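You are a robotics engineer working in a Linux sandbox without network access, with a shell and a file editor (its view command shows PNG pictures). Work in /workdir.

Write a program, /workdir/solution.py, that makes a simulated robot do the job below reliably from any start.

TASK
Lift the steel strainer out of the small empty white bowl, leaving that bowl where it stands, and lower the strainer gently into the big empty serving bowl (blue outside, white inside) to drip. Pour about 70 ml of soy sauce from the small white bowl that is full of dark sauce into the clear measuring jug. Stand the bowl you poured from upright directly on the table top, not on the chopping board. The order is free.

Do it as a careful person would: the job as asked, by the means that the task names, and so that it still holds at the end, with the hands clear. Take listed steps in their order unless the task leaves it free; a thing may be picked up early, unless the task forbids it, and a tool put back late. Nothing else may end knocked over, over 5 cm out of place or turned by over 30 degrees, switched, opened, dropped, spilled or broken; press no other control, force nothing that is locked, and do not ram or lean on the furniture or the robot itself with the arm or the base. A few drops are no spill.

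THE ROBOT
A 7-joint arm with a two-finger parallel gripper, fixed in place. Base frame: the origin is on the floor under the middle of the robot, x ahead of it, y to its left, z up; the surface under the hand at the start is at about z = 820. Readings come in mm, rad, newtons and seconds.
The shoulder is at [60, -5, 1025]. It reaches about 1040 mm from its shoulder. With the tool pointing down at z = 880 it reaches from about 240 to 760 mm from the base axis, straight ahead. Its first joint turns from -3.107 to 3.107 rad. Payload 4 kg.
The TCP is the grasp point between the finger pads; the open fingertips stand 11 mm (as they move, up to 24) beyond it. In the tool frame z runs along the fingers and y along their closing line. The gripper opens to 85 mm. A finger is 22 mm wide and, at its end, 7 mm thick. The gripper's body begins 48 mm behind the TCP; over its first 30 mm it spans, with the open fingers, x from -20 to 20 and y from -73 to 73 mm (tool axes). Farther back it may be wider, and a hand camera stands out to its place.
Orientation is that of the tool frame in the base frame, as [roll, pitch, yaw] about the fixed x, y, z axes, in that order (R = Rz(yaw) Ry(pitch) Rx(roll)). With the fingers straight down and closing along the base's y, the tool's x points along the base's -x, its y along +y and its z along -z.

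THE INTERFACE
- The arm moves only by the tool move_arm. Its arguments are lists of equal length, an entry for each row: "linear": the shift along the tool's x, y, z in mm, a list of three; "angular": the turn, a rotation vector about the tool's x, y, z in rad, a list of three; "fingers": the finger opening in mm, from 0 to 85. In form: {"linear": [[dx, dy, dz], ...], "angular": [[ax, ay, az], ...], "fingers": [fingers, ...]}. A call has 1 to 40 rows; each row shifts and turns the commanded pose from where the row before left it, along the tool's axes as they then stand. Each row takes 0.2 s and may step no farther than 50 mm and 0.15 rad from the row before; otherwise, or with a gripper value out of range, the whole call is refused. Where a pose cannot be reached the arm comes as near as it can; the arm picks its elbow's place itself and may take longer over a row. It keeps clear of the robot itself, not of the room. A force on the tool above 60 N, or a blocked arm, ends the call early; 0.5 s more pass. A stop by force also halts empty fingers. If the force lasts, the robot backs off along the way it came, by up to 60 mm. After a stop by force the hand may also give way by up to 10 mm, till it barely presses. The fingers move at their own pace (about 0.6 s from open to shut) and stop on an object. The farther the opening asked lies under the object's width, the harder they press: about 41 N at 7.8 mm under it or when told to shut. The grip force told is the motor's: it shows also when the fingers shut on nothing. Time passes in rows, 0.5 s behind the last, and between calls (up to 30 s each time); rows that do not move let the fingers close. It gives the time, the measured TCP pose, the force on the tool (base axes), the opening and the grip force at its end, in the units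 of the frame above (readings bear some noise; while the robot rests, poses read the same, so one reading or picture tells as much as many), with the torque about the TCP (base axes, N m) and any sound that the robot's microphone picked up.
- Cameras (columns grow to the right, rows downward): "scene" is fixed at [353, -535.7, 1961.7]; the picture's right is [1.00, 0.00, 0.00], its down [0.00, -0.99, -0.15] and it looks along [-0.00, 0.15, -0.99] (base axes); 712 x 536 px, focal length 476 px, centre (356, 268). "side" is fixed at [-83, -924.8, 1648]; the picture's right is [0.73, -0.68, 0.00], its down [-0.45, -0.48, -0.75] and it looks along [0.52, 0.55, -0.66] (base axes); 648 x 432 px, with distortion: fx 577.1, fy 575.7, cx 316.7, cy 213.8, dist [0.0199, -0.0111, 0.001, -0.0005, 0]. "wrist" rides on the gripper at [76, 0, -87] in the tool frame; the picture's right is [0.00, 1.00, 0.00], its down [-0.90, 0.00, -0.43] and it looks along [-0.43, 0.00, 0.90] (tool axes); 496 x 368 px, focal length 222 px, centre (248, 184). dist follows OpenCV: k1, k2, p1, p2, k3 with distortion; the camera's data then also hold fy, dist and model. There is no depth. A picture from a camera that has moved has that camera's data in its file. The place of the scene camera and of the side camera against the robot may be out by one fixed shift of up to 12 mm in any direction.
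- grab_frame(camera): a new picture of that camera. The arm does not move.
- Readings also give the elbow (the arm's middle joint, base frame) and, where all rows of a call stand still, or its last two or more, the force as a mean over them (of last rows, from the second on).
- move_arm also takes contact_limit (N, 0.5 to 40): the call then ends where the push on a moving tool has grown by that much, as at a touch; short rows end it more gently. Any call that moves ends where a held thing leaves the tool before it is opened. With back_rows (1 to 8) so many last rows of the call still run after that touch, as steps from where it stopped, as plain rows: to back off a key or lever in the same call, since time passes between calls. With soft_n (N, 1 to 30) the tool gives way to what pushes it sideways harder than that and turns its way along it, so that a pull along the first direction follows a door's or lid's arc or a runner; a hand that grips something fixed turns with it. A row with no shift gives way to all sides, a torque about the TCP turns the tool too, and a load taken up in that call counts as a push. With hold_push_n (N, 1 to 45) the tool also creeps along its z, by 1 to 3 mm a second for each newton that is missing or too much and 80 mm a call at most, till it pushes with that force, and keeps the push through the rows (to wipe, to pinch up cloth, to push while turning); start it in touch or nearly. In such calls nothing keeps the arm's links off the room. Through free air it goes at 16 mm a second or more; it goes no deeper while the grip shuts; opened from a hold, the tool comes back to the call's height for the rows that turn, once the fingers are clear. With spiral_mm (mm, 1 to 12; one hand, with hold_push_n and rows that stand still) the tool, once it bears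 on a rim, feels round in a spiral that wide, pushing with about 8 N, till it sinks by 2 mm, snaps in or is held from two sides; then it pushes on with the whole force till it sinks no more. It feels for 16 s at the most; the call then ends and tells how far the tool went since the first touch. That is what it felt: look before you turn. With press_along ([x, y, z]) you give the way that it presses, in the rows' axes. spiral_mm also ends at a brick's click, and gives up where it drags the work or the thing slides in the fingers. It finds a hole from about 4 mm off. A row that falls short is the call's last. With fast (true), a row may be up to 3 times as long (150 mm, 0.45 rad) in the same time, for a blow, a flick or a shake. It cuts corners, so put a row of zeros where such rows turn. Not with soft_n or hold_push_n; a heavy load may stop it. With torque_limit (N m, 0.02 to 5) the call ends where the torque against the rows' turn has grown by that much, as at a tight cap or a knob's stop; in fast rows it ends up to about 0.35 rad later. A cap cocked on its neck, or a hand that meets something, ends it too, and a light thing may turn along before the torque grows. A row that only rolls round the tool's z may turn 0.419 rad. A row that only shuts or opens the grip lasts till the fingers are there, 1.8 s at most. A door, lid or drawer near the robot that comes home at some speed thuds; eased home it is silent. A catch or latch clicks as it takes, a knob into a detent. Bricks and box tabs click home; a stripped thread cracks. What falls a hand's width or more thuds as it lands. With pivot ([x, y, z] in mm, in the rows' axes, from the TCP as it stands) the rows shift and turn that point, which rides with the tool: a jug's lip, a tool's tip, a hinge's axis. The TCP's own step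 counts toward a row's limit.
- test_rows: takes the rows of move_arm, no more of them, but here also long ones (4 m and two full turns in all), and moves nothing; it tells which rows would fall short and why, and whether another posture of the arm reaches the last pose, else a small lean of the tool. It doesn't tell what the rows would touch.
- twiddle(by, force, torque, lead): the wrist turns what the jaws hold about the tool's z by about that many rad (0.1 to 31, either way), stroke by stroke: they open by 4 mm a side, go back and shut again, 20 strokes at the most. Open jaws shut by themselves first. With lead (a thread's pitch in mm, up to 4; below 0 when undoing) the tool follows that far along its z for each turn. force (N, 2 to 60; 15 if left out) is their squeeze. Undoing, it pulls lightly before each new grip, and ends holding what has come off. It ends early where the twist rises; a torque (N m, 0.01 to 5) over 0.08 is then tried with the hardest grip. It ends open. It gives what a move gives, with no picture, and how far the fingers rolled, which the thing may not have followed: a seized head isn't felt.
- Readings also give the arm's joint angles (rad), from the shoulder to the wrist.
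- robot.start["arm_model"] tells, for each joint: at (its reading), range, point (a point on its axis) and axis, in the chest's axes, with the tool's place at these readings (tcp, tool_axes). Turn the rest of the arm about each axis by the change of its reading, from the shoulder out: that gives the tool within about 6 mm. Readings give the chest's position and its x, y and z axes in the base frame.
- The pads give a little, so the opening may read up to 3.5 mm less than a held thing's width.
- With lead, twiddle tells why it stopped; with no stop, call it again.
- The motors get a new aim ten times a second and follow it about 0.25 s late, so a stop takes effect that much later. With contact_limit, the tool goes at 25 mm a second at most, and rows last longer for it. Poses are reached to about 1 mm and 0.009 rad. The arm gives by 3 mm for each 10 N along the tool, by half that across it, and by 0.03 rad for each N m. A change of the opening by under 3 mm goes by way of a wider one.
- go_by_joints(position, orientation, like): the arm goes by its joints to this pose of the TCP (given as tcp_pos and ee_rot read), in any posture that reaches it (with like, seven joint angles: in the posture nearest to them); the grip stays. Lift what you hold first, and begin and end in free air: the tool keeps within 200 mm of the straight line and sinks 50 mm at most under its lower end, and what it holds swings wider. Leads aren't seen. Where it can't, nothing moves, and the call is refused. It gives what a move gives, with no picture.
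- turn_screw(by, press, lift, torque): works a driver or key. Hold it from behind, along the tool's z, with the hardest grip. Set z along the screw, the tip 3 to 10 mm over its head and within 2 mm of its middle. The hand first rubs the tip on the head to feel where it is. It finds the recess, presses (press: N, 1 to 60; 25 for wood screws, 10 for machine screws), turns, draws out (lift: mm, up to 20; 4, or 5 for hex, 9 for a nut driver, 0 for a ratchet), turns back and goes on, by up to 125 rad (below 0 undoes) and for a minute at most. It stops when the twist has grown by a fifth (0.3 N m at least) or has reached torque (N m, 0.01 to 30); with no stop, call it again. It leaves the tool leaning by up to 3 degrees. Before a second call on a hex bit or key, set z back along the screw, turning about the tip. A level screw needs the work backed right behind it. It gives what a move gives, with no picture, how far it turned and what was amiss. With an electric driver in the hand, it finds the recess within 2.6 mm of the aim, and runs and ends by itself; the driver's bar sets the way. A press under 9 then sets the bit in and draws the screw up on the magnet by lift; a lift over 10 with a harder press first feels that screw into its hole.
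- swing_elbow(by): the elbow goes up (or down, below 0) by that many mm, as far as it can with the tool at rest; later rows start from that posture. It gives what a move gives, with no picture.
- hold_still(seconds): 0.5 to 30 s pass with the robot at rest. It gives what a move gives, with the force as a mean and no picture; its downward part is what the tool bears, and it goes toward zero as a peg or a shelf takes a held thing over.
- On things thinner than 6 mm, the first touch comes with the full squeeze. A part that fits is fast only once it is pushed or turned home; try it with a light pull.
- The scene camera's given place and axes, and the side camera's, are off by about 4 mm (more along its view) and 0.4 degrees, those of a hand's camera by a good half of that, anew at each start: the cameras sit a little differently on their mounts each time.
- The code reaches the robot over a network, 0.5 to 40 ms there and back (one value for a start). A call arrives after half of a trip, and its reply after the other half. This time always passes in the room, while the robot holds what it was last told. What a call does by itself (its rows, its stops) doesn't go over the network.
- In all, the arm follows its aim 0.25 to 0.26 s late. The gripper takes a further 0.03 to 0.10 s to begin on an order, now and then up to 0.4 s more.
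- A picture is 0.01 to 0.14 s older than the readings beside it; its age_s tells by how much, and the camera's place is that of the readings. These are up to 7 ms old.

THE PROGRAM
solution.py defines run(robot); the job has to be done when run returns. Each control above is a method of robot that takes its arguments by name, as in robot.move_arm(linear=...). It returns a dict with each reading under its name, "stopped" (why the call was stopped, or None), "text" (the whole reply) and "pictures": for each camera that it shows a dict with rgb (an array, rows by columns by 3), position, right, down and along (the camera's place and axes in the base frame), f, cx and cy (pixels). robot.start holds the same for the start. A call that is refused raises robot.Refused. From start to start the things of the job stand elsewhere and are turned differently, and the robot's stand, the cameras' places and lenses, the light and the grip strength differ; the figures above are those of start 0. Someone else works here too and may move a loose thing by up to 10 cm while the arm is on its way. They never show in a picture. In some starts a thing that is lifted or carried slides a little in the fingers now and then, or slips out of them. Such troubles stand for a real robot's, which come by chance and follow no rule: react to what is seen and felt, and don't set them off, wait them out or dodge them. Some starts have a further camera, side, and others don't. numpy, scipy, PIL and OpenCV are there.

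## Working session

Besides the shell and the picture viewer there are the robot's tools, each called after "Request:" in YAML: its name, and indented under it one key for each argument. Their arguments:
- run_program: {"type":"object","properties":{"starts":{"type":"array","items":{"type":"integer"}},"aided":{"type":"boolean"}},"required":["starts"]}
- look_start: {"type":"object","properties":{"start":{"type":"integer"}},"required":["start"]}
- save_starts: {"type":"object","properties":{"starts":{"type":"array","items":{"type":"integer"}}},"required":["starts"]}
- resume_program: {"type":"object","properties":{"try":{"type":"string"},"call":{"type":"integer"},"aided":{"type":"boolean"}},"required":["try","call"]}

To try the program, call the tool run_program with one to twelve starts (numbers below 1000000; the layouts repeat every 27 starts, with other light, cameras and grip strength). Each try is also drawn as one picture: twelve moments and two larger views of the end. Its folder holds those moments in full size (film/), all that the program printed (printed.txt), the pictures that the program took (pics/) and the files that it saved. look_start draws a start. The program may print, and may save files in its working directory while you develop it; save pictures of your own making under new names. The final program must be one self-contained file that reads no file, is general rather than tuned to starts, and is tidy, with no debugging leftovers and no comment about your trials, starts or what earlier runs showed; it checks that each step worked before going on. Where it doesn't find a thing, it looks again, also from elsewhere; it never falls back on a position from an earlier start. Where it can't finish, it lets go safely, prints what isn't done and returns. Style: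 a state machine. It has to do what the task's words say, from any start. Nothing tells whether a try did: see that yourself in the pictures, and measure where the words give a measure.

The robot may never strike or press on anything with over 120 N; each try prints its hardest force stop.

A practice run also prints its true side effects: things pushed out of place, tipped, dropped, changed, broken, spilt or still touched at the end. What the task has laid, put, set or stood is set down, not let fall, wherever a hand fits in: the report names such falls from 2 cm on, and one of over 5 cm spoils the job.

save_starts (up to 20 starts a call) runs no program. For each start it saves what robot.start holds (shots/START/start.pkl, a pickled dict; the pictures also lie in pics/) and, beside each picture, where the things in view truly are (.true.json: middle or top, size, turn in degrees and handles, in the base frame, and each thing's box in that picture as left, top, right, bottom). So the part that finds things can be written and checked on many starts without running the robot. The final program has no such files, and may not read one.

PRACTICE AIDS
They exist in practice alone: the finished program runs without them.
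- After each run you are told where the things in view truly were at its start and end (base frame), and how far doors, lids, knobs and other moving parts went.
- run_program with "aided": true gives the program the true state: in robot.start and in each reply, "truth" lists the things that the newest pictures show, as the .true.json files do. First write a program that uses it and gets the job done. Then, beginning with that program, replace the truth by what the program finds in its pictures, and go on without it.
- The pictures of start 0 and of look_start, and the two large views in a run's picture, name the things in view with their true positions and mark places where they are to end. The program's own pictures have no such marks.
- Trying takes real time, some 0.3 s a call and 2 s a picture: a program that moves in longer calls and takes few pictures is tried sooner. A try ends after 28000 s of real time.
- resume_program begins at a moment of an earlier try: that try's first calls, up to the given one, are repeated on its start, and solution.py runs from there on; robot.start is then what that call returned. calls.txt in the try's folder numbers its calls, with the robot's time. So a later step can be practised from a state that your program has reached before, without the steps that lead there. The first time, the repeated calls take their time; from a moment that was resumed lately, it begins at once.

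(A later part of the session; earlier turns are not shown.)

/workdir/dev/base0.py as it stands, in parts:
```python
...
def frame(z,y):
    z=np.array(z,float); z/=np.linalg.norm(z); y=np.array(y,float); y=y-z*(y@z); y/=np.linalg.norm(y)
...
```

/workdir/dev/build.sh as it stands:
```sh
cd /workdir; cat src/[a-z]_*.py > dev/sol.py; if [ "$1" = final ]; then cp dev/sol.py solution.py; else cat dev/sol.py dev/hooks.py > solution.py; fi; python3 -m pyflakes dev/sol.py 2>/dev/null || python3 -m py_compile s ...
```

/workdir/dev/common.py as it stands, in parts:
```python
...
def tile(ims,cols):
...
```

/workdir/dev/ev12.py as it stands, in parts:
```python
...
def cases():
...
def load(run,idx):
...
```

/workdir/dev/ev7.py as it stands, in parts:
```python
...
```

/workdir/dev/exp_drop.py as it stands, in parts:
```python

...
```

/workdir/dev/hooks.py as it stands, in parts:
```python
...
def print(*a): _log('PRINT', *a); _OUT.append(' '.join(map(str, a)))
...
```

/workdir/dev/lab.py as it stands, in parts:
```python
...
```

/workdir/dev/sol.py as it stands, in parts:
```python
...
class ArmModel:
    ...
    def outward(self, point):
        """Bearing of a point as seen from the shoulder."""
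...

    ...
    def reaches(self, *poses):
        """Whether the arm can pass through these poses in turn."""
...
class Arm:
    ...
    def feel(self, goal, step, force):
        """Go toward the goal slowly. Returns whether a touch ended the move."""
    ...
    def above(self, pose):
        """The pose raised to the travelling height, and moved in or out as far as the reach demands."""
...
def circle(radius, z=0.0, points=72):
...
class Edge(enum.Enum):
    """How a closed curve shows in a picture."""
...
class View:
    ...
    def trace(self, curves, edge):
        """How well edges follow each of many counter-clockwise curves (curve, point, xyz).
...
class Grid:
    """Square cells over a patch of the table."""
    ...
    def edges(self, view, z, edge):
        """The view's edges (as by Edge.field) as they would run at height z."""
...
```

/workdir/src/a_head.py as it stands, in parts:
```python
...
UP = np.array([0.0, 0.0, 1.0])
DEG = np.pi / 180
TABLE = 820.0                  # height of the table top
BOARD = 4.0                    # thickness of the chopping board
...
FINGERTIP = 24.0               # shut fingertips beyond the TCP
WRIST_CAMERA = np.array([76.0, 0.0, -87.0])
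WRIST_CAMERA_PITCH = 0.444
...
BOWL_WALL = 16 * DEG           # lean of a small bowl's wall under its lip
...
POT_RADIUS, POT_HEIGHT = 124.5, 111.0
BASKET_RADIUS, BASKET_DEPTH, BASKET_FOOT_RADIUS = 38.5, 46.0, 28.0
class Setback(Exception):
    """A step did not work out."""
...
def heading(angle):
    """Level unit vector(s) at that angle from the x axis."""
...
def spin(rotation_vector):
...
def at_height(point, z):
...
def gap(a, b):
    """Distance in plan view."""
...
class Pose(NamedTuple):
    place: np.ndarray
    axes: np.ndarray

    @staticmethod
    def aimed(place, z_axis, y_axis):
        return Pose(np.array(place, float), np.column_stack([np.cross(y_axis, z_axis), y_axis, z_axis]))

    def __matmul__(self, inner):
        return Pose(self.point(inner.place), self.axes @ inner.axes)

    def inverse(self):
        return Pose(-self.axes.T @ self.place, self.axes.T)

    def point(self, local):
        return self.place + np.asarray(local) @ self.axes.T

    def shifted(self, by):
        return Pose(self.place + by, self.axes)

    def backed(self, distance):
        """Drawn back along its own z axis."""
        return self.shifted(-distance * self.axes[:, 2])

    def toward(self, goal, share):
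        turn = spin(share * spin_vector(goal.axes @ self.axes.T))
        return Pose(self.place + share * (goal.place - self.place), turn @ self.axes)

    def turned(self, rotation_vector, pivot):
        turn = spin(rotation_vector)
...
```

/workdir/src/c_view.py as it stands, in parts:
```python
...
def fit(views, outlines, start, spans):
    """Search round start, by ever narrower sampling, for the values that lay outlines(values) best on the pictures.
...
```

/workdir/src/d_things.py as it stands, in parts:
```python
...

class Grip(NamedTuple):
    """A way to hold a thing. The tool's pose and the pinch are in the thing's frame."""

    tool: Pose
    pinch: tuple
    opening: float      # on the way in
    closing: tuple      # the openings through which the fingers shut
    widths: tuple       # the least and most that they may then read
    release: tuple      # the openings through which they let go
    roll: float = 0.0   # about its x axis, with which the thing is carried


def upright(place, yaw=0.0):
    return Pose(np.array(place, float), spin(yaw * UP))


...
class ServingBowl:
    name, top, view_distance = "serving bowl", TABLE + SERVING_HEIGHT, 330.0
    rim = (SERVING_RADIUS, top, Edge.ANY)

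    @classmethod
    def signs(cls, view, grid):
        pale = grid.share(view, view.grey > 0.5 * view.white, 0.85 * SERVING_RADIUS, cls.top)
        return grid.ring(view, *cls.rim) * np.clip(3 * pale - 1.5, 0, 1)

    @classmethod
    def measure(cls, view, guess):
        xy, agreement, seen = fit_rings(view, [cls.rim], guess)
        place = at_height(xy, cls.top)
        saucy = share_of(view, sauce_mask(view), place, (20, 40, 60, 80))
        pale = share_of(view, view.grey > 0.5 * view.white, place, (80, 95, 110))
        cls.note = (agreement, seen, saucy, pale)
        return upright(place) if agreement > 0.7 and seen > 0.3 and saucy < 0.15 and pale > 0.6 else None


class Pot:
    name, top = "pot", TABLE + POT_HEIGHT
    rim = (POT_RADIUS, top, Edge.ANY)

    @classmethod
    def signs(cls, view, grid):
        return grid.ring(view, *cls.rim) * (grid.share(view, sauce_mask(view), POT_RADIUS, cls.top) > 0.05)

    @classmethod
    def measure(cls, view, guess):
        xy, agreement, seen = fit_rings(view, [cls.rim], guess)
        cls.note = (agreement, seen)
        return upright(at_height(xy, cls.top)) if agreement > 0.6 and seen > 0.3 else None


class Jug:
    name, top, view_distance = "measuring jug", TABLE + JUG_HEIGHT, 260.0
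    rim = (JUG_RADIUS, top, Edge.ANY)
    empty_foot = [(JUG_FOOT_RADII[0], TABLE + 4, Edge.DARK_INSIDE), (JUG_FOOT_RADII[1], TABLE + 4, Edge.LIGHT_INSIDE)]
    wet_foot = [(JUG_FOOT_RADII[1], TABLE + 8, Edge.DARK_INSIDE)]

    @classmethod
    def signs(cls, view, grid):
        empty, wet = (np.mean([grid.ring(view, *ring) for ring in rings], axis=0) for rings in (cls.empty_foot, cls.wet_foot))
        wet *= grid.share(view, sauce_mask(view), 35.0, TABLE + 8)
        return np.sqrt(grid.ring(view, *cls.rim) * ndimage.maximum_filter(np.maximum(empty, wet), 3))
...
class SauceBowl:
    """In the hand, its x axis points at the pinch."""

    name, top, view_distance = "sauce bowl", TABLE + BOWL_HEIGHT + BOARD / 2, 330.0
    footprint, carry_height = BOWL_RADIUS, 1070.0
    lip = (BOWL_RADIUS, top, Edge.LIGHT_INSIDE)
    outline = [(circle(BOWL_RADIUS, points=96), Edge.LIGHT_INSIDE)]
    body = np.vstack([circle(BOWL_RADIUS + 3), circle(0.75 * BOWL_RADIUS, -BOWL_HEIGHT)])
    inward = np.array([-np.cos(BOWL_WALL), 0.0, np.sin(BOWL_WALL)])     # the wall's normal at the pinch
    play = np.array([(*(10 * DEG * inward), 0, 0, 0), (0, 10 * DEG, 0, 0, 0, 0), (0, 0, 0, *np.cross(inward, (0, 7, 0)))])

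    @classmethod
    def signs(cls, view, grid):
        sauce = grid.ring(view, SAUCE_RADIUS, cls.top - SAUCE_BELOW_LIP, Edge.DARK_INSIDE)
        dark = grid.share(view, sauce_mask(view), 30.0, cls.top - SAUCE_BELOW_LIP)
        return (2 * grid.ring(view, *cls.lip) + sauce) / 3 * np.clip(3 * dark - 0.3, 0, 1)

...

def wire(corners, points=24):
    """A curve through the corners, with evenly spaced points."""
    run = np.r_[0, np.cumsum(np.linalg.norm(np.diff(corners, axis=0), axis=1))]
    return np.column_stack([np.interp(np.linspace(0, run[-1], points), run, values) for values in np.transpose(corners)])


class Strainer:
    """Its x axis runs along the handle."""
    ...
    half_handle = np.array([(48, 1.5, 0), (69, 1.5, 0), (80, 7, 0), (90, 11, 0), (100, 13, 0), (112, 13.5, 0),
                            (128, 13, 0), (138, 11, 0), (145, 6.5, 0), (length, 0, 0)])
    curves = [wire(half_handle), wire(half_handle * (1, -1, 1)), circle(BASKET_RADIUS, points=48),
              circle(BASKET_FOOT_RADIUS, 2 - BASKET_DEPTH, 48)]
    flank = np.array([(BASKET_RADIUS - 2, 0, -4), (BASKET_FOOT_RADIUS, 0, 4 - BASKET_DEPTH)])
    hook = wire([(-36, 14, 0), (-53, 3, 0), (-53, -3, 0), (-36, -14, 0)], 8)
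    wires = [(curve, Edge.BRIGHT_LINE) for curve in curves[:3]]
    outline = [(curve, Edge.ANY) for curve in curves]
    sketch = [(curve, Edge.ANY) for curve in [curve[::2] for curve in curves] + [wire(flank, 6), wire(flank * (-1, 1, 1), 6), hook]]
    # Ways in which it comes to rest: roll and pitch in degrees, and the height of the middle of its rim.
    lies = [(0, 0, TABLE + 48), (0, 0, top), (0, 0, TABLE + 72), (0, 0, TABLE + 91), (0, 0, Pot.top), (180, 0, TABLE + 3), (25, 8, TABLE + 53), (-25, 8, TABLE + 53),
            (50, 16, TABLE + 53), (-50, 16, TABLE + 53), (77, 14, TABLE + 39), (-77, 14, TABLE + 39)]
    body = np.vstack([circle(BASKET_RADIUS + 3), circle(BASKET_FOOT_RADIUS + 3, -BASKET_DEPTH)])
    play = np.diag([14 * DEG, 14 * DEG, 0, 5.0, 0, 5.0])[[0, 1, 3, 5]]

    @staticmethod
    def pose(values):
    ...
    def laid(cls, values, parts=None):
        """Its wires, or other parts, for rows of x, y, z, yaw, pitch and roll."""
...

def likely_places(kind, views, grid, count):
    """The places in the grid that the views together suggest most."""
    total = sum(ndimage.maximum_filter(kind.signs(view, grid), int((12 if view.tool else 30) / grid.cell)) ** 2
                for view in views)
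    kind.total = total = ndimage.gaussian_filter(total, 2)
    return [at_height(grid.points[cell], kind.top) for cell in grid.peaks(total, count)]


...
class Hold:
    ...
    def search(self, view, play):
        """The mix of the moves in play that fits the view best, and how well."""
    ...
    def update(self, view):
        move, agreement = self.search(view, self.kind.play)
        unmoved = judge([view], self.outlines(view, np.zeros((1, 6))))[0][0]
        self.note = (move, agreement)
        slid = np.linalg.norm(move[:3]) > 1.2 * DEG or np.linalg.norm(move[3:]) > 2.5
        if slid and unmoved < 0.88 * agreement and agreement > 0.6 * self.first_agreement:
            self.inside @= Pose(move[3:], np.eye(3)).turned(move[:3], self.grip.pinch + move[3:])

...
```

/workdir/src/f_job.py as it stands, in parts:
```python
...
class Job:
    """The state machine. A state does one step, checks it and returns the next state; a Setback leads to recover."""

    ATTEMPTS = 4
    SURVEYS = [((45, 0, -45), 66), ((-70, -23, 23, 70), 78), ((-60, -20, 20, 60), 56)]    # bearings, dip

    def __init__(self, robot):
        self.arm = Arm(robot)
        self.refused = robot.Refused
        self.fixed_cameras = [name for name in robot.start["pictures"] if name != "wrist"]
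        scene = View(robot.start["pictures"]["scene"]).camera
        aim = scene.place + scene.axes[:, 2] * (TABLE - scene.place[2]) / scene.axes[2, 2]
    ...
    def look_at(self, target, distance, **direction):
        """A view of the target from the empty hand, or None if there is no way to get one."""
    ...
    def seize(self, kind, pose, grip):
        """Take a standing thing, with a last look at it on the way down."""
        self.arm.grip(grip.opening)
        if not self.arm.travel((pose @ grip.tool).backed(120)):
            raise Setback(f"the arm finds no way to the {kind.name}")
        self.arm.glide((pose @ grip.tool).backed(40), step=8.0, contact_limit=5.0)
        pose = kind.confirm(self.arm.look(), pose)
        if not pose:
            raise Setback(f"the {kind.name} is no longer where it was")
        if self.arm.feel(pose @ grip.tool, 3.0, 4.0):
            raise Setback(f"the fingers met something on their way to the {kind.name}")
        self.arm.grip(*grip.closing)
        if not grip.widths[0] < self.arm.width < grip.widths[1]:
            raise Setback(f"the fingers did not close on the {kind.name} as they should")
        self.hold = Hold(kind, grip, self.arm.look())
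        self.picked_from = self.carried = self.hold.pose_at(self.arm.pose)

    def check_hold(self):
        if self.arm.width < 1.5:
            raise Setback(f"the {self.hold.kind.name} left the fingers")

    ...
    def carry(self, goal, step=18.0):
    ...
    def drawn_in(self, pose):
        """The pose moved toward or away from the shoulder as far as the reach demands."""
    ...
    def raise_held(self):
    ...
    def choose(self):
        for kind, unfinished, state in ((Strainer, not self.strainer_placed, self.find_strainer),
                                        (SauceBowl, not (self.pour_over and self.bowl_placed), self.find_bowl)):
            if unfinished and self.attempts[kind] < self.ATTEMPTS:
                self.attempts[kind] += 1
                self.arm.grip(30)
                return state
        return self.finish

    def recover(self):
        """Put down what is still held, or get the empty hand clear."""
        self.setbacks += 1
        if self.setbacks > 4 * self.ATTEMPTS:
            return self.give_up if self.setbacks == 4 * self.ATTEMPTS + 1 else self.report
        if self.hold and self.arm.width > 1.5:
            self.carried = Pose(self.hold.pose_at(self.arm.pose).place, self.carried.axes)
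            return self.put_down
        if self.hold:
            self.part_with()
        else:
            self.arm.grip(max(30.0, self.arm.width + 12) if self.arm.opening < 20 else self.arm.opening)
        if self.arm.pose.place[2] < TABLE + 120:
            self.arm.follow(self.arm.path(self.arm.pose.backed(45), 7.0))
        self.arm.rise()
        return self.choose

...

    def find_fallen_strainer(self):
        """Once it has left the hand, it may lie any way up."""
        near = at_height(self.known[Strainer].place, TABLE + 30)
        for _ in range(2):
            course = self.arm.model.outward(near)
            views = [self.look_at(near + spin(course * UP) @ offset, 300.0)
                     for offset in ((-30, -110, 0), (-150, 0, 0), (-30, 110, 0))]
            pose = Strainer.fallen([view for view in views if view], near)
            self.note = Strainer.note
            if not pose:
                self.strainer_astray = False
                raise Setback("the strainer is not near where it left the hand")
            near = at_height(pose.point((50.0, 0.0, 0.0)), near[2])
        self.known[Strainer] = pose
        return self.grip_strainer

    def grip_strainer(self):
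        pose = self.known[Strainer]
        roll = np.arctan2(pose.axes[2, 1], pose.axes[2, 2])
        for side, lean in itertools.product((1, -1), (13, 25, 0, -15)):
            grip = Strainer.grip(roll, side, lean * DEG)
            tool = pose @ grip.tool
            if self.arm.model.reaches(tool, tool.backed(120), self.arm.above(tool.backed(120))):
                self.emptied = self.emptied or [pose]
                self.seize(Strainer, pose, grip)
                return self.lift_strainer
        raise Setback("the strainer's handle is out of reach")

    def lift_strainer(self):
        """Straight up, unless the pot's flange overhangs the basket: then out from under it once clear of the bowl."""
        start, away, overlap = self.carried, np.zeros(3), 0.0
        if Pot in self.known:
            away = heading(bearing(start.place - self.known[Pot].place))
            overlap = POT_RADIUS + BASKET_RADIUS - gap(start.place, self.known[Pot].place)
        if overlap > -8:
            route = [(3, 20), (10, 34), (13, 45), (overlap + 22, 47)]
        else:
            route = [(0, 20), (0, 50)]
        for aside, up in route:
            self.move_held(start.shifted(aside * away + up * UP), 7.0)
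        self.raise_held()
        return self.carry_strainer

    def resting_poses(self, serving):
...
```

View /workdir/dev/t.png

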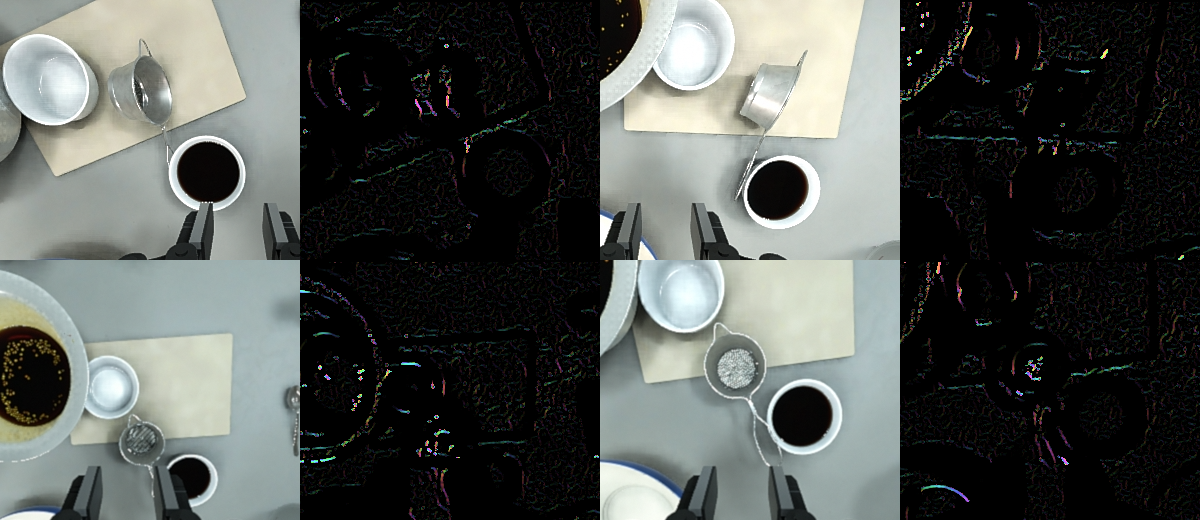

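```bash
cd /workdir; python3 - <<'E'
def sub(f,a,b):
    s=open(f).read(); assert s.count(a)==1,(f,a,s.count(a)); open(f,'w').write(s.replace(a,b))
def between(f,a,b,new):
    s=open(f).read(); i=s.index(a); j=s.index(b,i) if b else len(s); open(f,'w').write(s[:i]+new+s[j:])
f='src/d_things.py'
between(f,'class Grip(','def upright','''class Grip(NamedTuple):
    """A way to hold a thing. Poses, places and moves are in the thing's frame."""

    tool: Pose
    pinch: tuple
    play: np.ndarray    # the slides that it allows: rows of a turn about the pinch and a shift
    opening: float      # of the fingers on their way in
    closing: tuple      # the openings through which they shut
    widths: tuple       # the least and most that they may then read
    release: tuple      # the openings through which they let go
    roll: float = 0.0   # about its x axis, with which the thing is put down


''')
between(f,"    inward = np.array([-np.cos(BOWL_WALL)","\n    @classmethod\n    def signs",'')
between(f,'''    @classmethod
    def grip(cls, side, lean):''','def wire(','''    @staticmethod
    def grip(side, lean):
        """A pinch on the wall, leaning sideways by lean."""
        normal, tangent, up_the_wall = spin((0.0, BOWL_WALL, 0.0)).T
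        tips = Pose.aimed((43.7, 0.0, -17.0 + 4 * abs(np.sin(lean))), -up_the_wall, side * normal)
        tool = tips.turned(lean * side * normal, tips.place).backed(FINGERTIP)
        play = np.array([(*(10 * DEG * normal), 0, 0, 0), (*(10 * DEG * tangent), 0, 0, 0), (0, 0, 0, *(7 * up_the_wall))])
        return Grip(tool, (45.5, 0.0, -7.0), play, 30, (17, 13, 9, 0), (2.5, 10), (11, 26))


''')
between(f,"    sketch = [(curve","\n    @staticmethod\n    def pose",'''    handle_sketch = [(curve[::2], Edge.WIRE) for curve in curves[:2]]
    basket_sketch = [(curve, Edge.ANY) for curve in (curves[2][::2], curves[3][::2], hook,
                                                     wire(flank, 6), wire(flank * (-1, 1, 1), 6))]
    # Ways in which it may come to rest: roll, pitch, and the height of the middle of its rim over the table.
    lies = [(0, 0, height) for height in (48, 70, 90, POT_HEIGHT)] + [(np.pi, 0, 3)] + [
        (side * roll * DEG, pitch * DEG, height)
        for roll, pitch, height in ((25, 8, 53), (50, 18, 53), (76, 14, 42)) for side in (1, -1)]
    body = np.vstack([circle(BASKET_RADIUS + 3), circle(BASKET_FOOT_RADIUS + 3, -BASKET_DEPTH)])
''')
between(f,'''    @classmethod
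    def hunches''','''    @staticmethod
    def lies_in''','''    @classmethod
    def hunches(cls, view, near, roll, pitch, height):
        """Poses (as for laid) in that way of lying which put a side of the handle's loop along a wire in the view."""
        grid, found = Grid(near, 230.0, 1.5), []
        loop = Rotation.from_euler("YX", (pitch, roll)).apply([(112, 13.5, 0), (112, -13.5, 0)])
        for ahead, aside, up in loop:
            field = grid.edges(view, TABLE + height + up, Edge.WIRE).ravel()
            strongest = np.argsort(-np.abs(field))[:1000]
            for turn in (-97, -90, -83, 83, 90, 97):
                yaws = np.angle(field[strongest]) / 2 + turn * DEG
                places = grid.points.reshape(-1, 3)[strongest] - ahead * heading(yaws) - aside * heading(yaws + np.pi / 2)
                found.append(np.column_stack([places[:, :2], np.full(len(yaws), TABLE + height), yaws,
                                              np.tile((pitch, roll), (len(yaws), 1))]))
        return np.vstack(found)

    @classmethod
    def merit(cls, views, values):
        """How well both the handle and the basket show in each of these poses."""
        handle, basket = (np.mean([view.trace(*outline)[0] for view in views for outline in cls.laid(values, parts)], axis=0)
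                          for parts in (cls.handle_sketch, cls.basket_sketch))
        return np.sqrt(np.maximum(handle, 0) * np.maximum(basket, 0))

    @classmethod
    def fallen(cls, views, near):
        """Find it however it has come to lie, in views from several places."""
        def best_of(values, witnesses, count):
            return np.array(values)[np.argsort(-cls.merit(witnesses, np.array(values)))[:count]]

        def refined(start):
            return fit(views, lambda values: cls.laid(values, 2 * cls.handle_sketch + cls.basket_sketch), start,
                       (6, 6, 9, 4 * DEG, 6 * DEG, 14 * DEG))[0]

        fits = []
        for lie in cls.lies:
            shortlist = np.vstack([best_of(cls.hunches(view, near, *lie), [view], 200) for view in views])
            fits.append(refined(best_of(shortlist, views, 1)[0]))
        best = best_of([refined(values) for values in best_of(fits, views, 4)], views, 1)
        cls.note = (np.r_[best[0, :3], best[0, 3:] / DEG].round(), cls.merit(views, best))
        return cls.pose(best[0]) if cls.merit(views, best)[0] > 0.24 else None

''')
between(f,'''    @staticmethod
    def grip(roll, side, lean):''','def likely_places','''    @staticmethod
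    def grip(roll, side, lean):
        """A pinch from above, leaning away from the basket, on the strainer that lies rolled so about its handle."""
        def tool(pinch, short, held_roll):
            aim = Pose.aimed(np.zeros(3), (-np.sin(lean), 0.0, -np.cos(lean)), (0.0, side, 0.0))
            return Pose(np.array(pinch, float), spin((-held_roll, 0.0, 0.0))) @ aim.backed(short), pinch

        slides = np.diag([14 * DEG] * 3 + [5.0] * 3)
        if abs(roll) < 35 * DEG:        # across the loop
            return Grip(*tool((112, 0, -1), 8.0, 0.0), slides[[0, 1, 3, 5]], 48, (37, 32, 0), (24, 33), (34, 40))
        if abs(roll) < 135 * DEG:       # flat on the loop, to be put down so nearly upright that it rights itself
            return Grip(*tool((82, 0, 0), 12.0, roll), slides[[2, 3, 4]], 40, (24, 12, 0), (0.8, 8), (12, 26),
                        np.sign(roll) * 25 * DEG)
        # round the upturned basket
        return Grip(*tool((0, 0, -16), 12.0, np.pi), slides[[1, 5]], 85, (76, 0), (55, 78), (78, 85), np.pi)


''')
sub(f,"self.search(view, self.kind.play)","self.search(view, self.grip.play)")
f='src/f_job.py'
between(f,'    def find_fallen_strainer','    def lift_strainer','''    def find_fallen_strainer(self):
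        """Once it has left the hand, it may lie any way up."""
        near = at_height(self.known[Strainer].place, TABLE + 30)
        for _ in range(2):
            offsets = np.array([(-10, -110, 0), (-50, 0, 0), (-10, 110, 0)]) @ spin(-self.arm.model.outward(near) * UP)
            views = [view for view in (self.look_at(near + offset, 300.0) for offset in offsets) if view]
            pose = Strainer.fallen(views, near) if len(views) > 1 else None
            self.note = Strainer.note
            if not pose:
                self.strainer_astray = False
                raise Setback("the strainer is not near where it left the hand")
            middle = at_height(pose.point((50.0, 0.0, 0.0)), near[2])
            if gap(middle, near) < 60:
                break
            near = middle
        self.known[Strainer] = pose
        self.strainer_placed = gap(pose.place, self.known[ServingBowl].place) < 80
        return self.choose if self.strainer_placed else self.grip_strainer

    def grip_strainer(self):
        pose = self.known[Strainer]
        roll = np.arctan2(pose.axes[2, 1], pose.axes[2, 2])
        if 35 * DEG <= abs(roll) < 135 * DEG:       # the fingers will stand the loop on edge
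            roll, pose = np.sign(roll) * np.pi / 2, pose.turned((np.sign(roll) * np.pi / 2 - roll) * pose.axes[:, 0], pose.place)
        for side, lean in itertools.product((1, -1), (13, 25, 0, -15) if abs(roll) < 35 * DEG else (0, -13, 13)):
            grip = Strainer.grip(roll, side, lean * DEG)
            tool = pose @ grip.tool
            if self.arm.model.reaches(tool, tool.backed(120), self.arm.above(tool.backed(120))):
                self.emptied = self.emptied or [pose]
                self.seize(Strainer, pose, grip)
                return self.lift_strainer
        raise Setback("the strainer's handle is out of reach")

''')
sub(f,'''        self.raise_held()
        return self.carry_strainer
''','''        self.carry(self.drawn_in(Pose(at_height(self.carried.place, Strainer.carry_height), start.axes)))
        return self.put_down if 0 < abs(self.hold.grip.roll) < np.pi else self.carry_strainer
''')
sub(f,'''        if self.arm.feel(pose @ grip.tool, 3.0, 4.0):''','''        tips = (pose @ grip.tool).backed(-FINGERTIP).place
        pose = pose.shifted(max(0.0, TABLE + BOARD + 4 - tips[2]) * UP)
        if self.arm.feel(pose @ grip.tool, 3.0, 4.0):''')
sub(f,'''        for kind, unfinished, state in ((Strainer, not self.strainer_placed, self.find_strainer),
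                                        (SauceBowl, not (self.pour_over and self.bowl_placed), self.find_bowl)):
''','''        """The strainer first; but if it has gone astray, the sauce bowl is first taken out of its way."""
        parts = [(Strainer, not self.strainer_placed, self.find_strainer),
                 (SauceBowl, not (self.pour_over and self.bowl_placed), self.find_bowl)]
        for kind, unfinished, state in parts[::-1] if self.strainer_astray else parts:
''')
sub(f,"ATTEMPTS = 4","ATTEMPTS = 5")
s=open(f).read().replace("self.arm.width < 1.5","self.arm.width < EMPTY_WIDTH").replace("self.arm.width > 1.5","self.arm.width > EMPTY_WIDTH"); open(f,'w').write(s)
sub('src/a_head.py',"WRIST_CAMERA = ","EMPTY_WIDTH = 0.8              # fingers that read less hold nothing\nWRIST_CAMERA = ")
E
cd dev; python3 - <<'E'
from ev12 import *
for run,idx in list(cases())[:12]:
    vs,old,t=load(run,idx); t0=time.time(); p=Strainer.fallen(vs,np.array(t['centre'])+[30,20,0]); print(run,t['tilt'],p and np.round(p.point((47.5,0,-22))-t['centre']),Strainer.note,round(time.time()-t0))
E
grep -h " w 0\.[0-9] \| w -0\.[0-9] \| w 1\.[0-9] " /workdir/runs/02[34]*/log.txt | grep -o " w -\?[01]\.[0-9] " | sort | uniq -c
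```

```text
024_start0 76 [ 6.  6. -4.] (array([ 503., -536.,  862.,  126.,   17.,  -78.]), array([0.4], dtype=float32)) 6
024_start1 76 [ 1.  2. -4.] (array([ 542., -477.,  862.,  118.,   15.,  -76.]), array([0.45], dtype=float32)) 8
024_start2 76 [ 1.  3. -1.] (array([ 495., -435.,  866.,  116.,   15.,  -73.]), array([0.36], dtype=float32)) 6
024_start4 1 [-2. -2. -4.] (array([642., -21., 865., 168.,  -1.,  -0.]), array([0.51], dtype=float32)) 6
024_start6 76 [ 2.  3. -7.] (array([ 512., -467.,  861.,  119.,   17.,  -72.]), array([0.34], dtype=float32)) 7
024_start11 76 [ 1.  3. -2.] (array([ 438., -464.,  868.,  124.,   22.,  -77.]), array([0.38], dtype=float32)) 8
024_start12 76 None (array([ 404., -420.,  864.,   49.,  -14.,   82.]), array([0.16], dtype=float32)) 8
024_start13 73 [ 2.  3. -3.] (array([ 532., -480.,  863.,  118.,   15.,  -72.]), array([0.48], dtype=float32)) 8
024_start17 0 [ 0. -1. -9.] (array([ 723.,   19.,  900., -170.,   -2.,    1.]), array([0.54], dtype=float32)) 7
024_start27 75 [ 4. -0.  3.] (array([ 523., -550.,  868.,  128.,    2.,  -76.]), array([0.46], dtype=float32)) 7
024_start28 0 [ 2. -2. -3.] (array([ 630., -464.,  907.,  142.,   -1.,    1.]), array([0.55], dtype=float32)) 7
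024_start38 76 [ 6. -1. -7.] (array([ 434., -448.,  862.,  121.,   20.,  -76.]), array([0.37], dtype=float32)) 7
     19  w 0.0 
      6  w 0.1 
      8  w 0.2 
      2  w 0.3 
```

```bash
cd /workdir; sed -i "s/k = 'steel strainer' if d\['w'\]>15/k = 'steel strainer' if d['w']>15/" dev/ev7.py; sh dev/build.sh; cat dev/sol.py dev/exp_drop.py dev/hooks.py > solution.py
```

```text
(no output)
```

Request:
run_program:
  starts: [0,1,6,13,38,28]
  aided: true

```text
start 0: the program ran to its end; ended at 315 s after 210 calls; force stops 0; side effects: strainer was dropped, not set down; picture: runs/025_start0/film.png
truly, at the start (base frame, mm): steel strainer middle [595.0, -447.0, 851.0], turned 142.0 degrees; serving bowl middle [379.0, -223.0, 870.0], turned -139.0 degrees; small bowl middle [519.0, -758.0, 841.0], turned 61.0 degrees; measuring jug middle [208.0, -435.0, 892.0], turned 89.0 degrees; work table top [587.0, -445.0, 820.0], turned -135.0 degrees
truly, at the end (base frame, mm): steel strainer middle [511.0, -483.0, 848.0], turned 119.0 degrees; serving bowl middle [379.0, -223.0, 870.0], turned -139.0 degrees; small bowl middle [519.0, -758.0, 841.0], turned 61.0 degrees; measuring jug middle [208.0, -435.0, 892.0], turned 89.0 degrees; work table top [587.0, -445.0, 820.0], turned -135.0 degrees; lid middle [432.0, -856.0, 998.0], turned -147.0 degrees; teaspoon middle [329.0, -675.0, 827.0], turned -35.0 degrees; sauce bottle middle [432.0, -856.0, 911.0], turned -147.0 degrees; chopping board middle [575.0, -525.0, 822.0], turned 47.0 degrees; small bowl middle [630.0, -482.0, 845.0], turned 46.0 degrees; lid middle [612.0, -894.0, 887.0], turned -141.0 degrees; lid middle [690.0, -831.0, 887.0], turned -125.0 degrees; side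 plate middle [216.0, -767.0, 830.0], turned -135.0 degrees; sugar jar middle [612.0, -894.0, 855.0], turned -141.0 degrees; funnel middle [318.0, -926.0, 882.0], turned -95.0 degrees; salt jar middle [690.0, -831.0, 855.0], turned -125.0 degrees
truly, parts that move: dial turns from 0 (shut) to 355 (open) degrees: 0 at the start, 0 to 0 on the way, 0 at the end; kitchen scale tare button slides from 0 (shut) to 2 (open) mm: -0 at the start, -0 to -0 on the way, -0 at the end
dropped [511.0, -483.0, 848.0] tilt 76 | lift_strainer: drop | find_fallen_strainer: the strainer is not near where it left the hand | find_strainer: the strainer is not found | find_strainer: the strainer is not found | Not done: the strainer is not in the serving bowl tilt 14.0

start 1: the program ran to its end; ended at 275 s after 202 calls; force stops 0; side effects: strainer was dropped, not set down; picture: runs/025_start1/film.png
truly, at the start (base frame, mm): steel strainer middle [631.0, -411.0, 851.0], turned 142.0 degrees; serving bowl middle [622.0, 45.0, 870.0], turned 45.0 degrees; small bowl middle [552.0, -579.0, 845.0], turned 65.0 degrees; measuring jug middle [265.0, -438.0, 892.0], turned 17.0 degrees; work table top [622.0, -410.0, 820.0], turned -135.0 degrees
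truly, at the end (base frame, mm): steel strainer middle [530.0, -434.0, 848.0], turned 118.0 degrees; serving bowl middle [622.0, 45.0, 870.0], turned 45.0 degrees; small bowl middle [552.0, -579.0, 845.0], turned 65.0 degrees; measuring jug middle [265.0, -438.0, 892.0], turned 17.0 degrees; work table top [622.0, -410.0, 820.0], turned -135.0 degrees; chopping board middle [610.0, -490.0, 822.0], turned 47.0 degrees; small bowl middle [665.0, -446.0, 845.0], turned 46.0 degrees; teaspoon middle [364.0, -640.0, 827.0], turned -35.0 degrees; aluminium pot middle [782.0, -361.0, 876.0], turned 47.0 degrees; sauce bottle middle [467.0, -820.0, 911.0], turned -147.0 degrees
dropped [530.0, -434.0, 848.0] tilt 76 | lift_strainer: drop | find_fallen_strainer: the strainer is not near where it left the hand | find_strainer: the strainer is not found | find_strainer: the strainer is not found | Not done: the strainer is not in the serving bowl tilt 14.0

start 6: the program ran to its end; ended at 138 s after 89 calls; force stops 0; side effects: none; picture: runs/025_start6/film.png
truly, at the start (base frame, mm): steel strainer middle [595.0, -376.0, 851.0], turned 142.0 degrees; serving bowl middle [469.0, -74.0, 870.0], turned -37.0 degrees; small bowl middle [671.0, -566.0, 841.0], turned -111.0 degrees; measuring jug middle [221.0, -370.0, 892.0], turned -155.0 degrees; work table top [587.0, -375.0, 820.0], turned -135.0 degrees
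truly, at the end (base frame, mm): steel strainer middle [452.0, -73.0, 861.0], turned 171.0 degrees; serving bowl middle [469.0, -74.0, 870.0], turned -37.0 degrees; small bowl middle [671.0, -566.0, 841.0], turned -111.0 degrees; measuring jug middle [221.0, -370.0, 892.0], turned -155.0 degrees; work table top [587.0, -375.0, 820.0], turned -135.0 degrees
truly, parts that move: right table drawer slides from 0 (shut) to 320 (open) mm: 0 at the start, 0 to 0 on the way, 0 at the end; left table drawer slides from 0 (shut) to 320 (open) mm: 0 at the start, 0 to 0 on the way, 0 at the end
dropped [555.0, -396.0, 889.0] tilt 0 | lift_strainer: drop | Done; about 0 ml poured. tilt 14.0

start 13: the program ran to its end; ended at 265 s after 202 calls; force stops 0; side effects: strainer was dropped, not set down; picture: runs/025_start13/film.png
truly, at the start (base frame, mm): steel strainer middle [631.0, -411.0, 851.0], turned 142.0 degrees; serving bowl middle [608.0, -85.0, 870.0], turned -135.0 degrees; small bowl middle [540.0, -569.0, 845.0], turned 46.0 degrees; measuring jug middle [188.0, -446.0, 892.0], turned -78.0 degrees; work table top [622.0, -410.0, 820.0], turned -135.0 degrees
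truly, at the end (base frame, mm): steel strainer middle [540.0, -440.0, 848.0], turned 120.0 degrees; serving bowl middle [608.0, -85.0, 870.0], turned -135.0 degrees; small bowl middle [540.0, -569.0, 845.0], turned 46.0 degrees; measuring jug middle [188.0, -446.0, 892.0], turned -78.0 degrees; work table top [622.0, -410.0, 820.0], turned -135.0 degrees; chopping board middle [610.0, -490.0, 822.0], turned 46.0 degrees; small bowl middle [665.0, -447.0, 845.0], turned 45.0 degrees; aluminium pot middle [782.0, -361.0, 876.0], turned 47.0 degrees; teaspoon middle [364.0, -640.0, 827.0], turned -35.0 degrees; sauce bottle middle [467.0, -820.0, 911.0], turned -147.0 degrees
dropped [540.0, -440.0, 848.0] tilt 76 | lift_strainer: drop | find_fallen_strainer: the strainer is not near where it left the hand | find_strainer: the strainer is not found | find_strainer: the strainer is not found | Not done: the strainer is not in the serving bowl tilt 14.0

start 38: the program ran to its end; ended at 195 s after 112 calls; force stops 0; side effects: none; picture: runs/025_start38/film.png
truly, at the start (base frame, mm): steel strainer middle [525.0, -376.0, 851.0], turned 142.0 degrees; serving bowl middle [401.0, -139.0, 870.0], turned -44.0 degrees; small bowl middle [412.0, -513.0, 845.0], turned -109.0 degrees; measuring jug middle [207.0, -359.0, 892.0], turned -101.0 degrees; work table top [516.0, -375.0, 820.0], turned -135.0 degrees
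truly, at the end (base frame, mm): steel strainer middle [290.0, -388.0, 843.0], turned 48.0 degrees; serving bowl middle [401.0, -139.0, 870.0], turned -44.0 degrees; small bowl middle [409.0, -515.0, 845.0], turned -108.0 degrees; measuring jug middle [206.0, -359.0, 892.0], turned -101.0 degrees; work table top [516.0, -375.0, 820.0], turned -135.0 degrees; small bowl middle [559.0, -411.0, 845.0], turned 46.0 degrees; chopping board middle [504.0, -455.0, 822.0], turned 47.0 degrees; aluminium pot middle [676.0, -326.0, 876.0], turned 47.0 degrees; teaspoon middle [258.0, -605.0, 827.0], turned -35.0 degrees
dropped [420.0, -412.0, 848.0] tilt 76 | lift_strainer: drop | put_down: a move ended early (out of reach) | put_down: a move ended early (out of reach) | put_down: a move ended early (out of reach) | put_down: a move ended early (out of reach) | put_down: a move ended early (out of reach) | put_down: a move ended early (out of reach) | put_down: a move ended early (out of reach) | put_down: a move ended early (out of reach) | put_down: a move ended early (out of reach) | put_down: a move ended early (out of reach) | put_down: a move ended early (out of reach) | put_down: a move ended early (out of reach) | put_down: a move ended early (out of reach) | put_down: a move ended early (out of reach) | put_down: a move ended early (out of reach) | put_down: a move ended early (out of reach) | put_down: a move ended early (out of reach) | put_down: a move ended early (out of reach) | put_down: a move ended early (out of reach) | put_down: a move ended early (out of reach) | Not done: the strainer is not in the serving bowl tilt 14.0

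start 28: the program ran to its end; ended at 309 s after 210 calls; force stops 0; side effects: none; picture: runs/025_start28/film.png
truly, at the start (base frame, mm): steel strainer middle [631.0, -411.0, 851.0], turned 142.0 degrees; serving bowl middle [622.0, 45.0, 870.0], turned 45.0 degrees; small bowl middle [552.0, -579.0, 845.0], turned 65.0 degrees; measuring jug middle [265.0, -438.0, 892.0], turned 17.0 degrees; work table top [622.0, -410.0, 820.0], turned -135.0 degrees
truly, at the end (base frame, mm): steel strainer middle [547.0, -442.0, 848.0], turned 119.0 degrees; serving bowl middle [622.0, 45.0, 870.0], turned 45.0 degrees; small bowl middle [552.0, -579.0, 845.0], turned 65.0 degrees; measuring jug middle [265.0, -438.0, 892.0], turned 17.0 degrees; work table top [622.0, -410.0, 820.0], turned -135.0 degrees; chopping board middle [610.0, -490.0, 822.0], turned 47.0 degrees; small bowl middle [665.0, -447.0, 845.0], turned 45.0 degrees; teaspoon middle [364.0, -640.0, 827.0], turned -35.0 degrees; aluminium pot middle [782.0, -361.0, 876.0], turned 47.0 degrees; lid middle [467.0, -820.0, 998.0], turned -147.0 degrees; sauce bottle middle [467.0, -820.0, 911.0], turned -147.0 degrees
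dropped [547.0, -442.0, 848.0] tilt 76 | lift_strainer: drop | find_fallen_strainer: the strainer is not near where it left the hand | find_strainer: the strainer is not found | find_strainer: the strainer is not found | Not done: the strainer is not in the serving bowl tilt 14.0
```

```bash
cd /workdir; grep -h "note find_fallen" runs/025_*/log.txt; awk '/STATE find_fallen/{c++} c==1' runs/025_start38/log.txt | grep -v "^  pic" | cut -c1-200 | head -60; cd dev; python3 - <<'E'
from lab import *
rows=[]
for run in ('025_start0','025_start1','025_start13'):
    W=pickle.load(open(f'/workdir/runs/{run}/views.pkl','rb')); ds=[d for d in W if d['state']=='find_fallen_strainer'][:3]
    rows.append(np.hstack([d['pic']['rgb'][:300] for d in ds]))
cv2.imwrite('t.png',np.vstack(rows)[...,::-1])
E
```

```text
   note find_fallen_strainer (array([ 720., -277.,  856.,  -56.,   17., -101.]), array([0.18], dtype=float32))
   note find_fallen_strainer (array([ 534., -484.,  854.,  121.,   21.,  -77.]), array([0.24], dtype=float32))
   note find_fallen_strainer (array([ 546., -487.,  861.,  121.,   14.,  -78.]), array([0.21], dtype=float32))
   note find_fallen_strainer (array([ 558., -490.,  870.,  118.,   -2.,  -80.]), array([0.19], dtype=float32))
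   note find_fallen_strainer (array([ 433., -458.,  867.,  129.,   17.,  -76.]), array([0.45], dtype=float32))
   note find_fallen_strainer (array([ 591., -425.,  903.,  143.,   -1.,   -1.]), array([0.43], dtype=float32))
STATE find_fallen_strainer 59.8
  go_b 62.8 [409.2, -462.5, 1099.3] F [0.4, 0.0, 0.6] w 29.9   [-0.91, 0.48, 0.03, 1.09, -0.01, 1.35, 0.02]
  move 64.7 [408.1, -462.2, 1048.3] F [-0.7, -0.3, 0.1] w 29.9   [-0.91, 0.48, 0.03, 1.24, -0.01, 1.19, 0.02]
  move 65.9 [408.2, -463.4, 1099.8] F [-0.3, -0.4, 0.4] w 29.9   [-0.91, 0.48, 0.04, 1.08, -0.02, 1.35, 0.02]
  go_b 67.9 [447.3, -362.5, 1099.5] F [-0.1, -1.2, 0.1] w 29.9   [-0.77, 0.35, -0.02, 1.28, 0.01, 1.28, -0.0]
  move 69.8 [447.5, -361.7, 1047.4] F [0.8, 0.2, 0.7] w 29.9   [-0.76, 0.37, -0.02, 1.42, 0.01, 1.12, -0.0]
  move 70.9 [447.1, -361.5, 1100.3] F [0.3, -0.3, 0.5] w 29.9   [-0.76, 0.35, -0.01, 1.28, 0.0, 1.28, 0.0]
  go_b 72.9 [545.7, -315.8, 1099.9] F [-0.2, 0.3, -0.1] w 29.9   [-0.58, 0.48, 0.0, 1.08, -0.0, 1.35, 0.0]
  move 74.1 [545.8, -316.2, 1047.6] F [-0.7, 0.3, -0.8] w 29.9   [-0.58, 0.49, 0.0, 1.23, -0.01, 1.19, 0.01]
  move 88.0 [546.3, -315.6, 1100.6] F [0.2, -0.6, 0.1] w 29.9   [-0.57, 0.48, 0.01, 1.08, -0.01, 1.35, 0.01]
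  go_b 90.0 [288.4, -435.7, 1100.2] F [0.1, 0.6, 0.0] w 29.9   [-1.08, 0.26, 0.01, 1.41, -0.0, 1.24, 0.0]
  move 91.2 [288.3, -435.1, 1048.2] F [0.7, -0.1, 0.6] w 29.9   [-1.07, 0.28, 0.02, 1.55, -0.0, 1.08, 0.0]
  move 92.3 [288.4, -435.4, 1099.7] F [-0.3, -0.4, 0.6] w 29.9   [-1.07, 0.26, 0.03, 1.41, -0.0, 1.24, 0.01]
  go_b 93.8 [339.5, -341.0, 1099.9] F [0.0, 0.1, -0.4] w 29.9   [-0.93, 0.14, -0.06, 1.57, 0.01, 1.2, -0.01]
  move 94.9 [339.9, -341.1, 1047.6] F [-0.5, -0.1, 0.4] w 29.9   [-0.93, 0.16, -0.05, 1.7, 0.01, 1.04, -0.0]
  move 96.1 [338.9, -340.8, 1099.7] F [0.8, 0.0, -0.1] w 29.9   [-0.92, 0.14, -0.04, 1.57, 0.01, 1.2, 0.0]
  go_b 97.3 [442.2, -309.8, 1099.7] F [-0.5, -1.1, -0.1] w 29.9   [-0.68, 0.26, 0.01, 1.41, -0.0, 1.24, 0.0]
  move 98.6 [442.3, -309.8, 1047.4] F [0.2, -0.4, 0.2] w 29.9   [-0.68, 0.28, 0.01, 1.55, -0.0, 1.08, 0.0]
   note find_fallen_strainer (array([ 433., -458.,  867.,  129.,   17.,  -76.]), array([0.45], dtype=float32))
STATE grip_strainer 98.6
  move 110.8 [442.3, -309.8, 1047.7] F [-0.32, -0.19, -0.14] w 40.0   [-0.68, 0.28, 0.01, 1.55, -0.0, 1.08, 0.0]
  move 111.9 [441.6, -309.5, 1100.0] F [-0.9, -0.1, -0.3] w 40.0   [-0.67, 0.26, 0.02, 1.41, -0.0, 1.24, 0.0]
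  go_b 113.2 [359.7, -366.5, 1100.1] F [-1.0, -0.2, -0.8] w 40.0   [-0.87, 0.17, 0.02, 1.54, -0.0, 1.13, -0.01]
  move 115.2 [359.7, -366.1, 968.0] F [0.6, 0.2, 0.4] w 40.0   [-0.86, 0.28, 0.03, 1.85, -0.01, 0.72, -0.01]
  move 119.5 [374.9, -384.5, 891.6] F [-0.4, 0.2, -0.1] w 40.0   [-0.89, 0.44, -0.0, 1.9, 0.01, 0.5, -0.02]
   confirm [0.48, 1.0, -6.57, 10.12, -28.39]
  move 122.8 [375.3, -383.9, 853.1] F [-0.3, 0.3, 0.5] w 40.0   [-0.88, 0.51, 0.0, 1.94, 0.01, 0.39, -0.03]
  move 123.7 [375.3, -383.9, 853.1] F [0.0, 0.03, 0.02] w 23.8   [-0.88, 0.51, 0.0, 1.94, 0.01, 0.39, -0.03]
  move 124.6 [375.3, -383.9, 853.1] F [0.19, 0.13, -0.19] w 12.0   [-0.88, 0.51, 0.0, 1.94, 0.01, 0.39, -0.03]
  move 125.6 [375.5, -383.8, 853.8] F [0.17, 0.35, 0.13] w 2.5   [-0.88, 0.51, 0.0, 1.94, 0.01, 0.39, -0.02]
   hold [5.81, 3.45, 21.84] 0.53
STATE lift_strainer 125.6
  move 127.2 [375.8, -383.5, 874.1] F [0.6, 0.2, 0.1] w 2.5   [-0.88, 0.47, 0.0, 1.92, 0.01, 0.45, -0.02]
   track [0.0, 0.0, 0.0] [0.0, 0.0, 0.0] tilt 90.0 0.47 TRUE tilt 90 err [-3. 14. -0.]
  move 129.3 [375.5, -383.5, 903.6] F [0.4, -0.7, -0.7] w 2.5   [-0.88, 0.42, 0.0, 1.88, 0.01, 0.54, -0.02]
   track [0.0, 38.73, -0.0] [10.21, 0.0, 10.87] tilt 89.9 0.6 TRUE tilt 91 err [-4. 14. 10.]
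  move 133.5 [376.6, -385.3, 1025.5] F [-0.7, -1.0, -0.1] w 2.5   [-0.88, 0.78, 0.03, 0.82, -0.02, 1.91, -0.0]
   track [0.0, 38.73, -0.0] [10.21, 0.0, 10.87] tilt 89.8 0.54 TRUE tilt 88 err [ 1.  7. 16.]
STATE put_down 133.5
  move 136.1 [381.2, -383.4, 1030.5] F [-0.1, 0.4, -0.2] w 2.5  SHORT [-0.63, 0.89, 0.42, 0.69, -0.05, 2.05, -0.03]
PRINT put_down: a move ended early (out of reach)
STATE recover 136.1
STATE put_down 136.1
  move 138.3 [383.3, -381.5, 1036.5] F [-0.8, -0.6, 0.5] w 2.5   [-0.56, 0.89, 0.49, 0.69, -0.0, 2.05, -0.07]
   track [0.0, 55.02, -0.0] [17.04, 0.0, 15.37] tilt 67.0 0.62 TRUE tilt 66 err [ 8. 10. 15.]
  move 140.2 [382.5, -380.0, 1038.8] F [0.3, -0.4, -0.4] w 2.5  SHORT [-0.59, 0.88, 0.33, 0.7, 0.13, 2.05, -0.16]
PRINT put_down: a move ended early (out of reach)
STATE recover 140.2
STATE put_down 140.2
  move 142.7 [383.0, -377.1, 1040.4] F [-0.1, -0.3, 0.0] w 2.5  SHORT [-0.49, 0.91, 0.59, 0.7, 0.01, 2.05, -0.1]
PRINT put_down: a move ended early (out of reach)
STATE recover 142.7
STATE put_down 142.7
  move 145.1 [382.6, -375.2, 1042.6] F [-0.6, -1.1, -0.8] w 2.5  SHORT [-0.46, 0.92, 0.63, 0.71, 0.02, 2.05, -0.12]
PRINT put_down: a move ended early (out of reach)
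STATE recover 145.1
STATE put_down 145.1
  move 147.4 [382.6, -373.0, 1043.8] F [-1.1, 0.6, -0.6] w 2.5  SHORT [-0.42, 0.93, 0.72, 0.72, -0.01, 2.05, -0.11]
PRINT put_down: a move ended early (out of reach)
STATE recover 147.4
```

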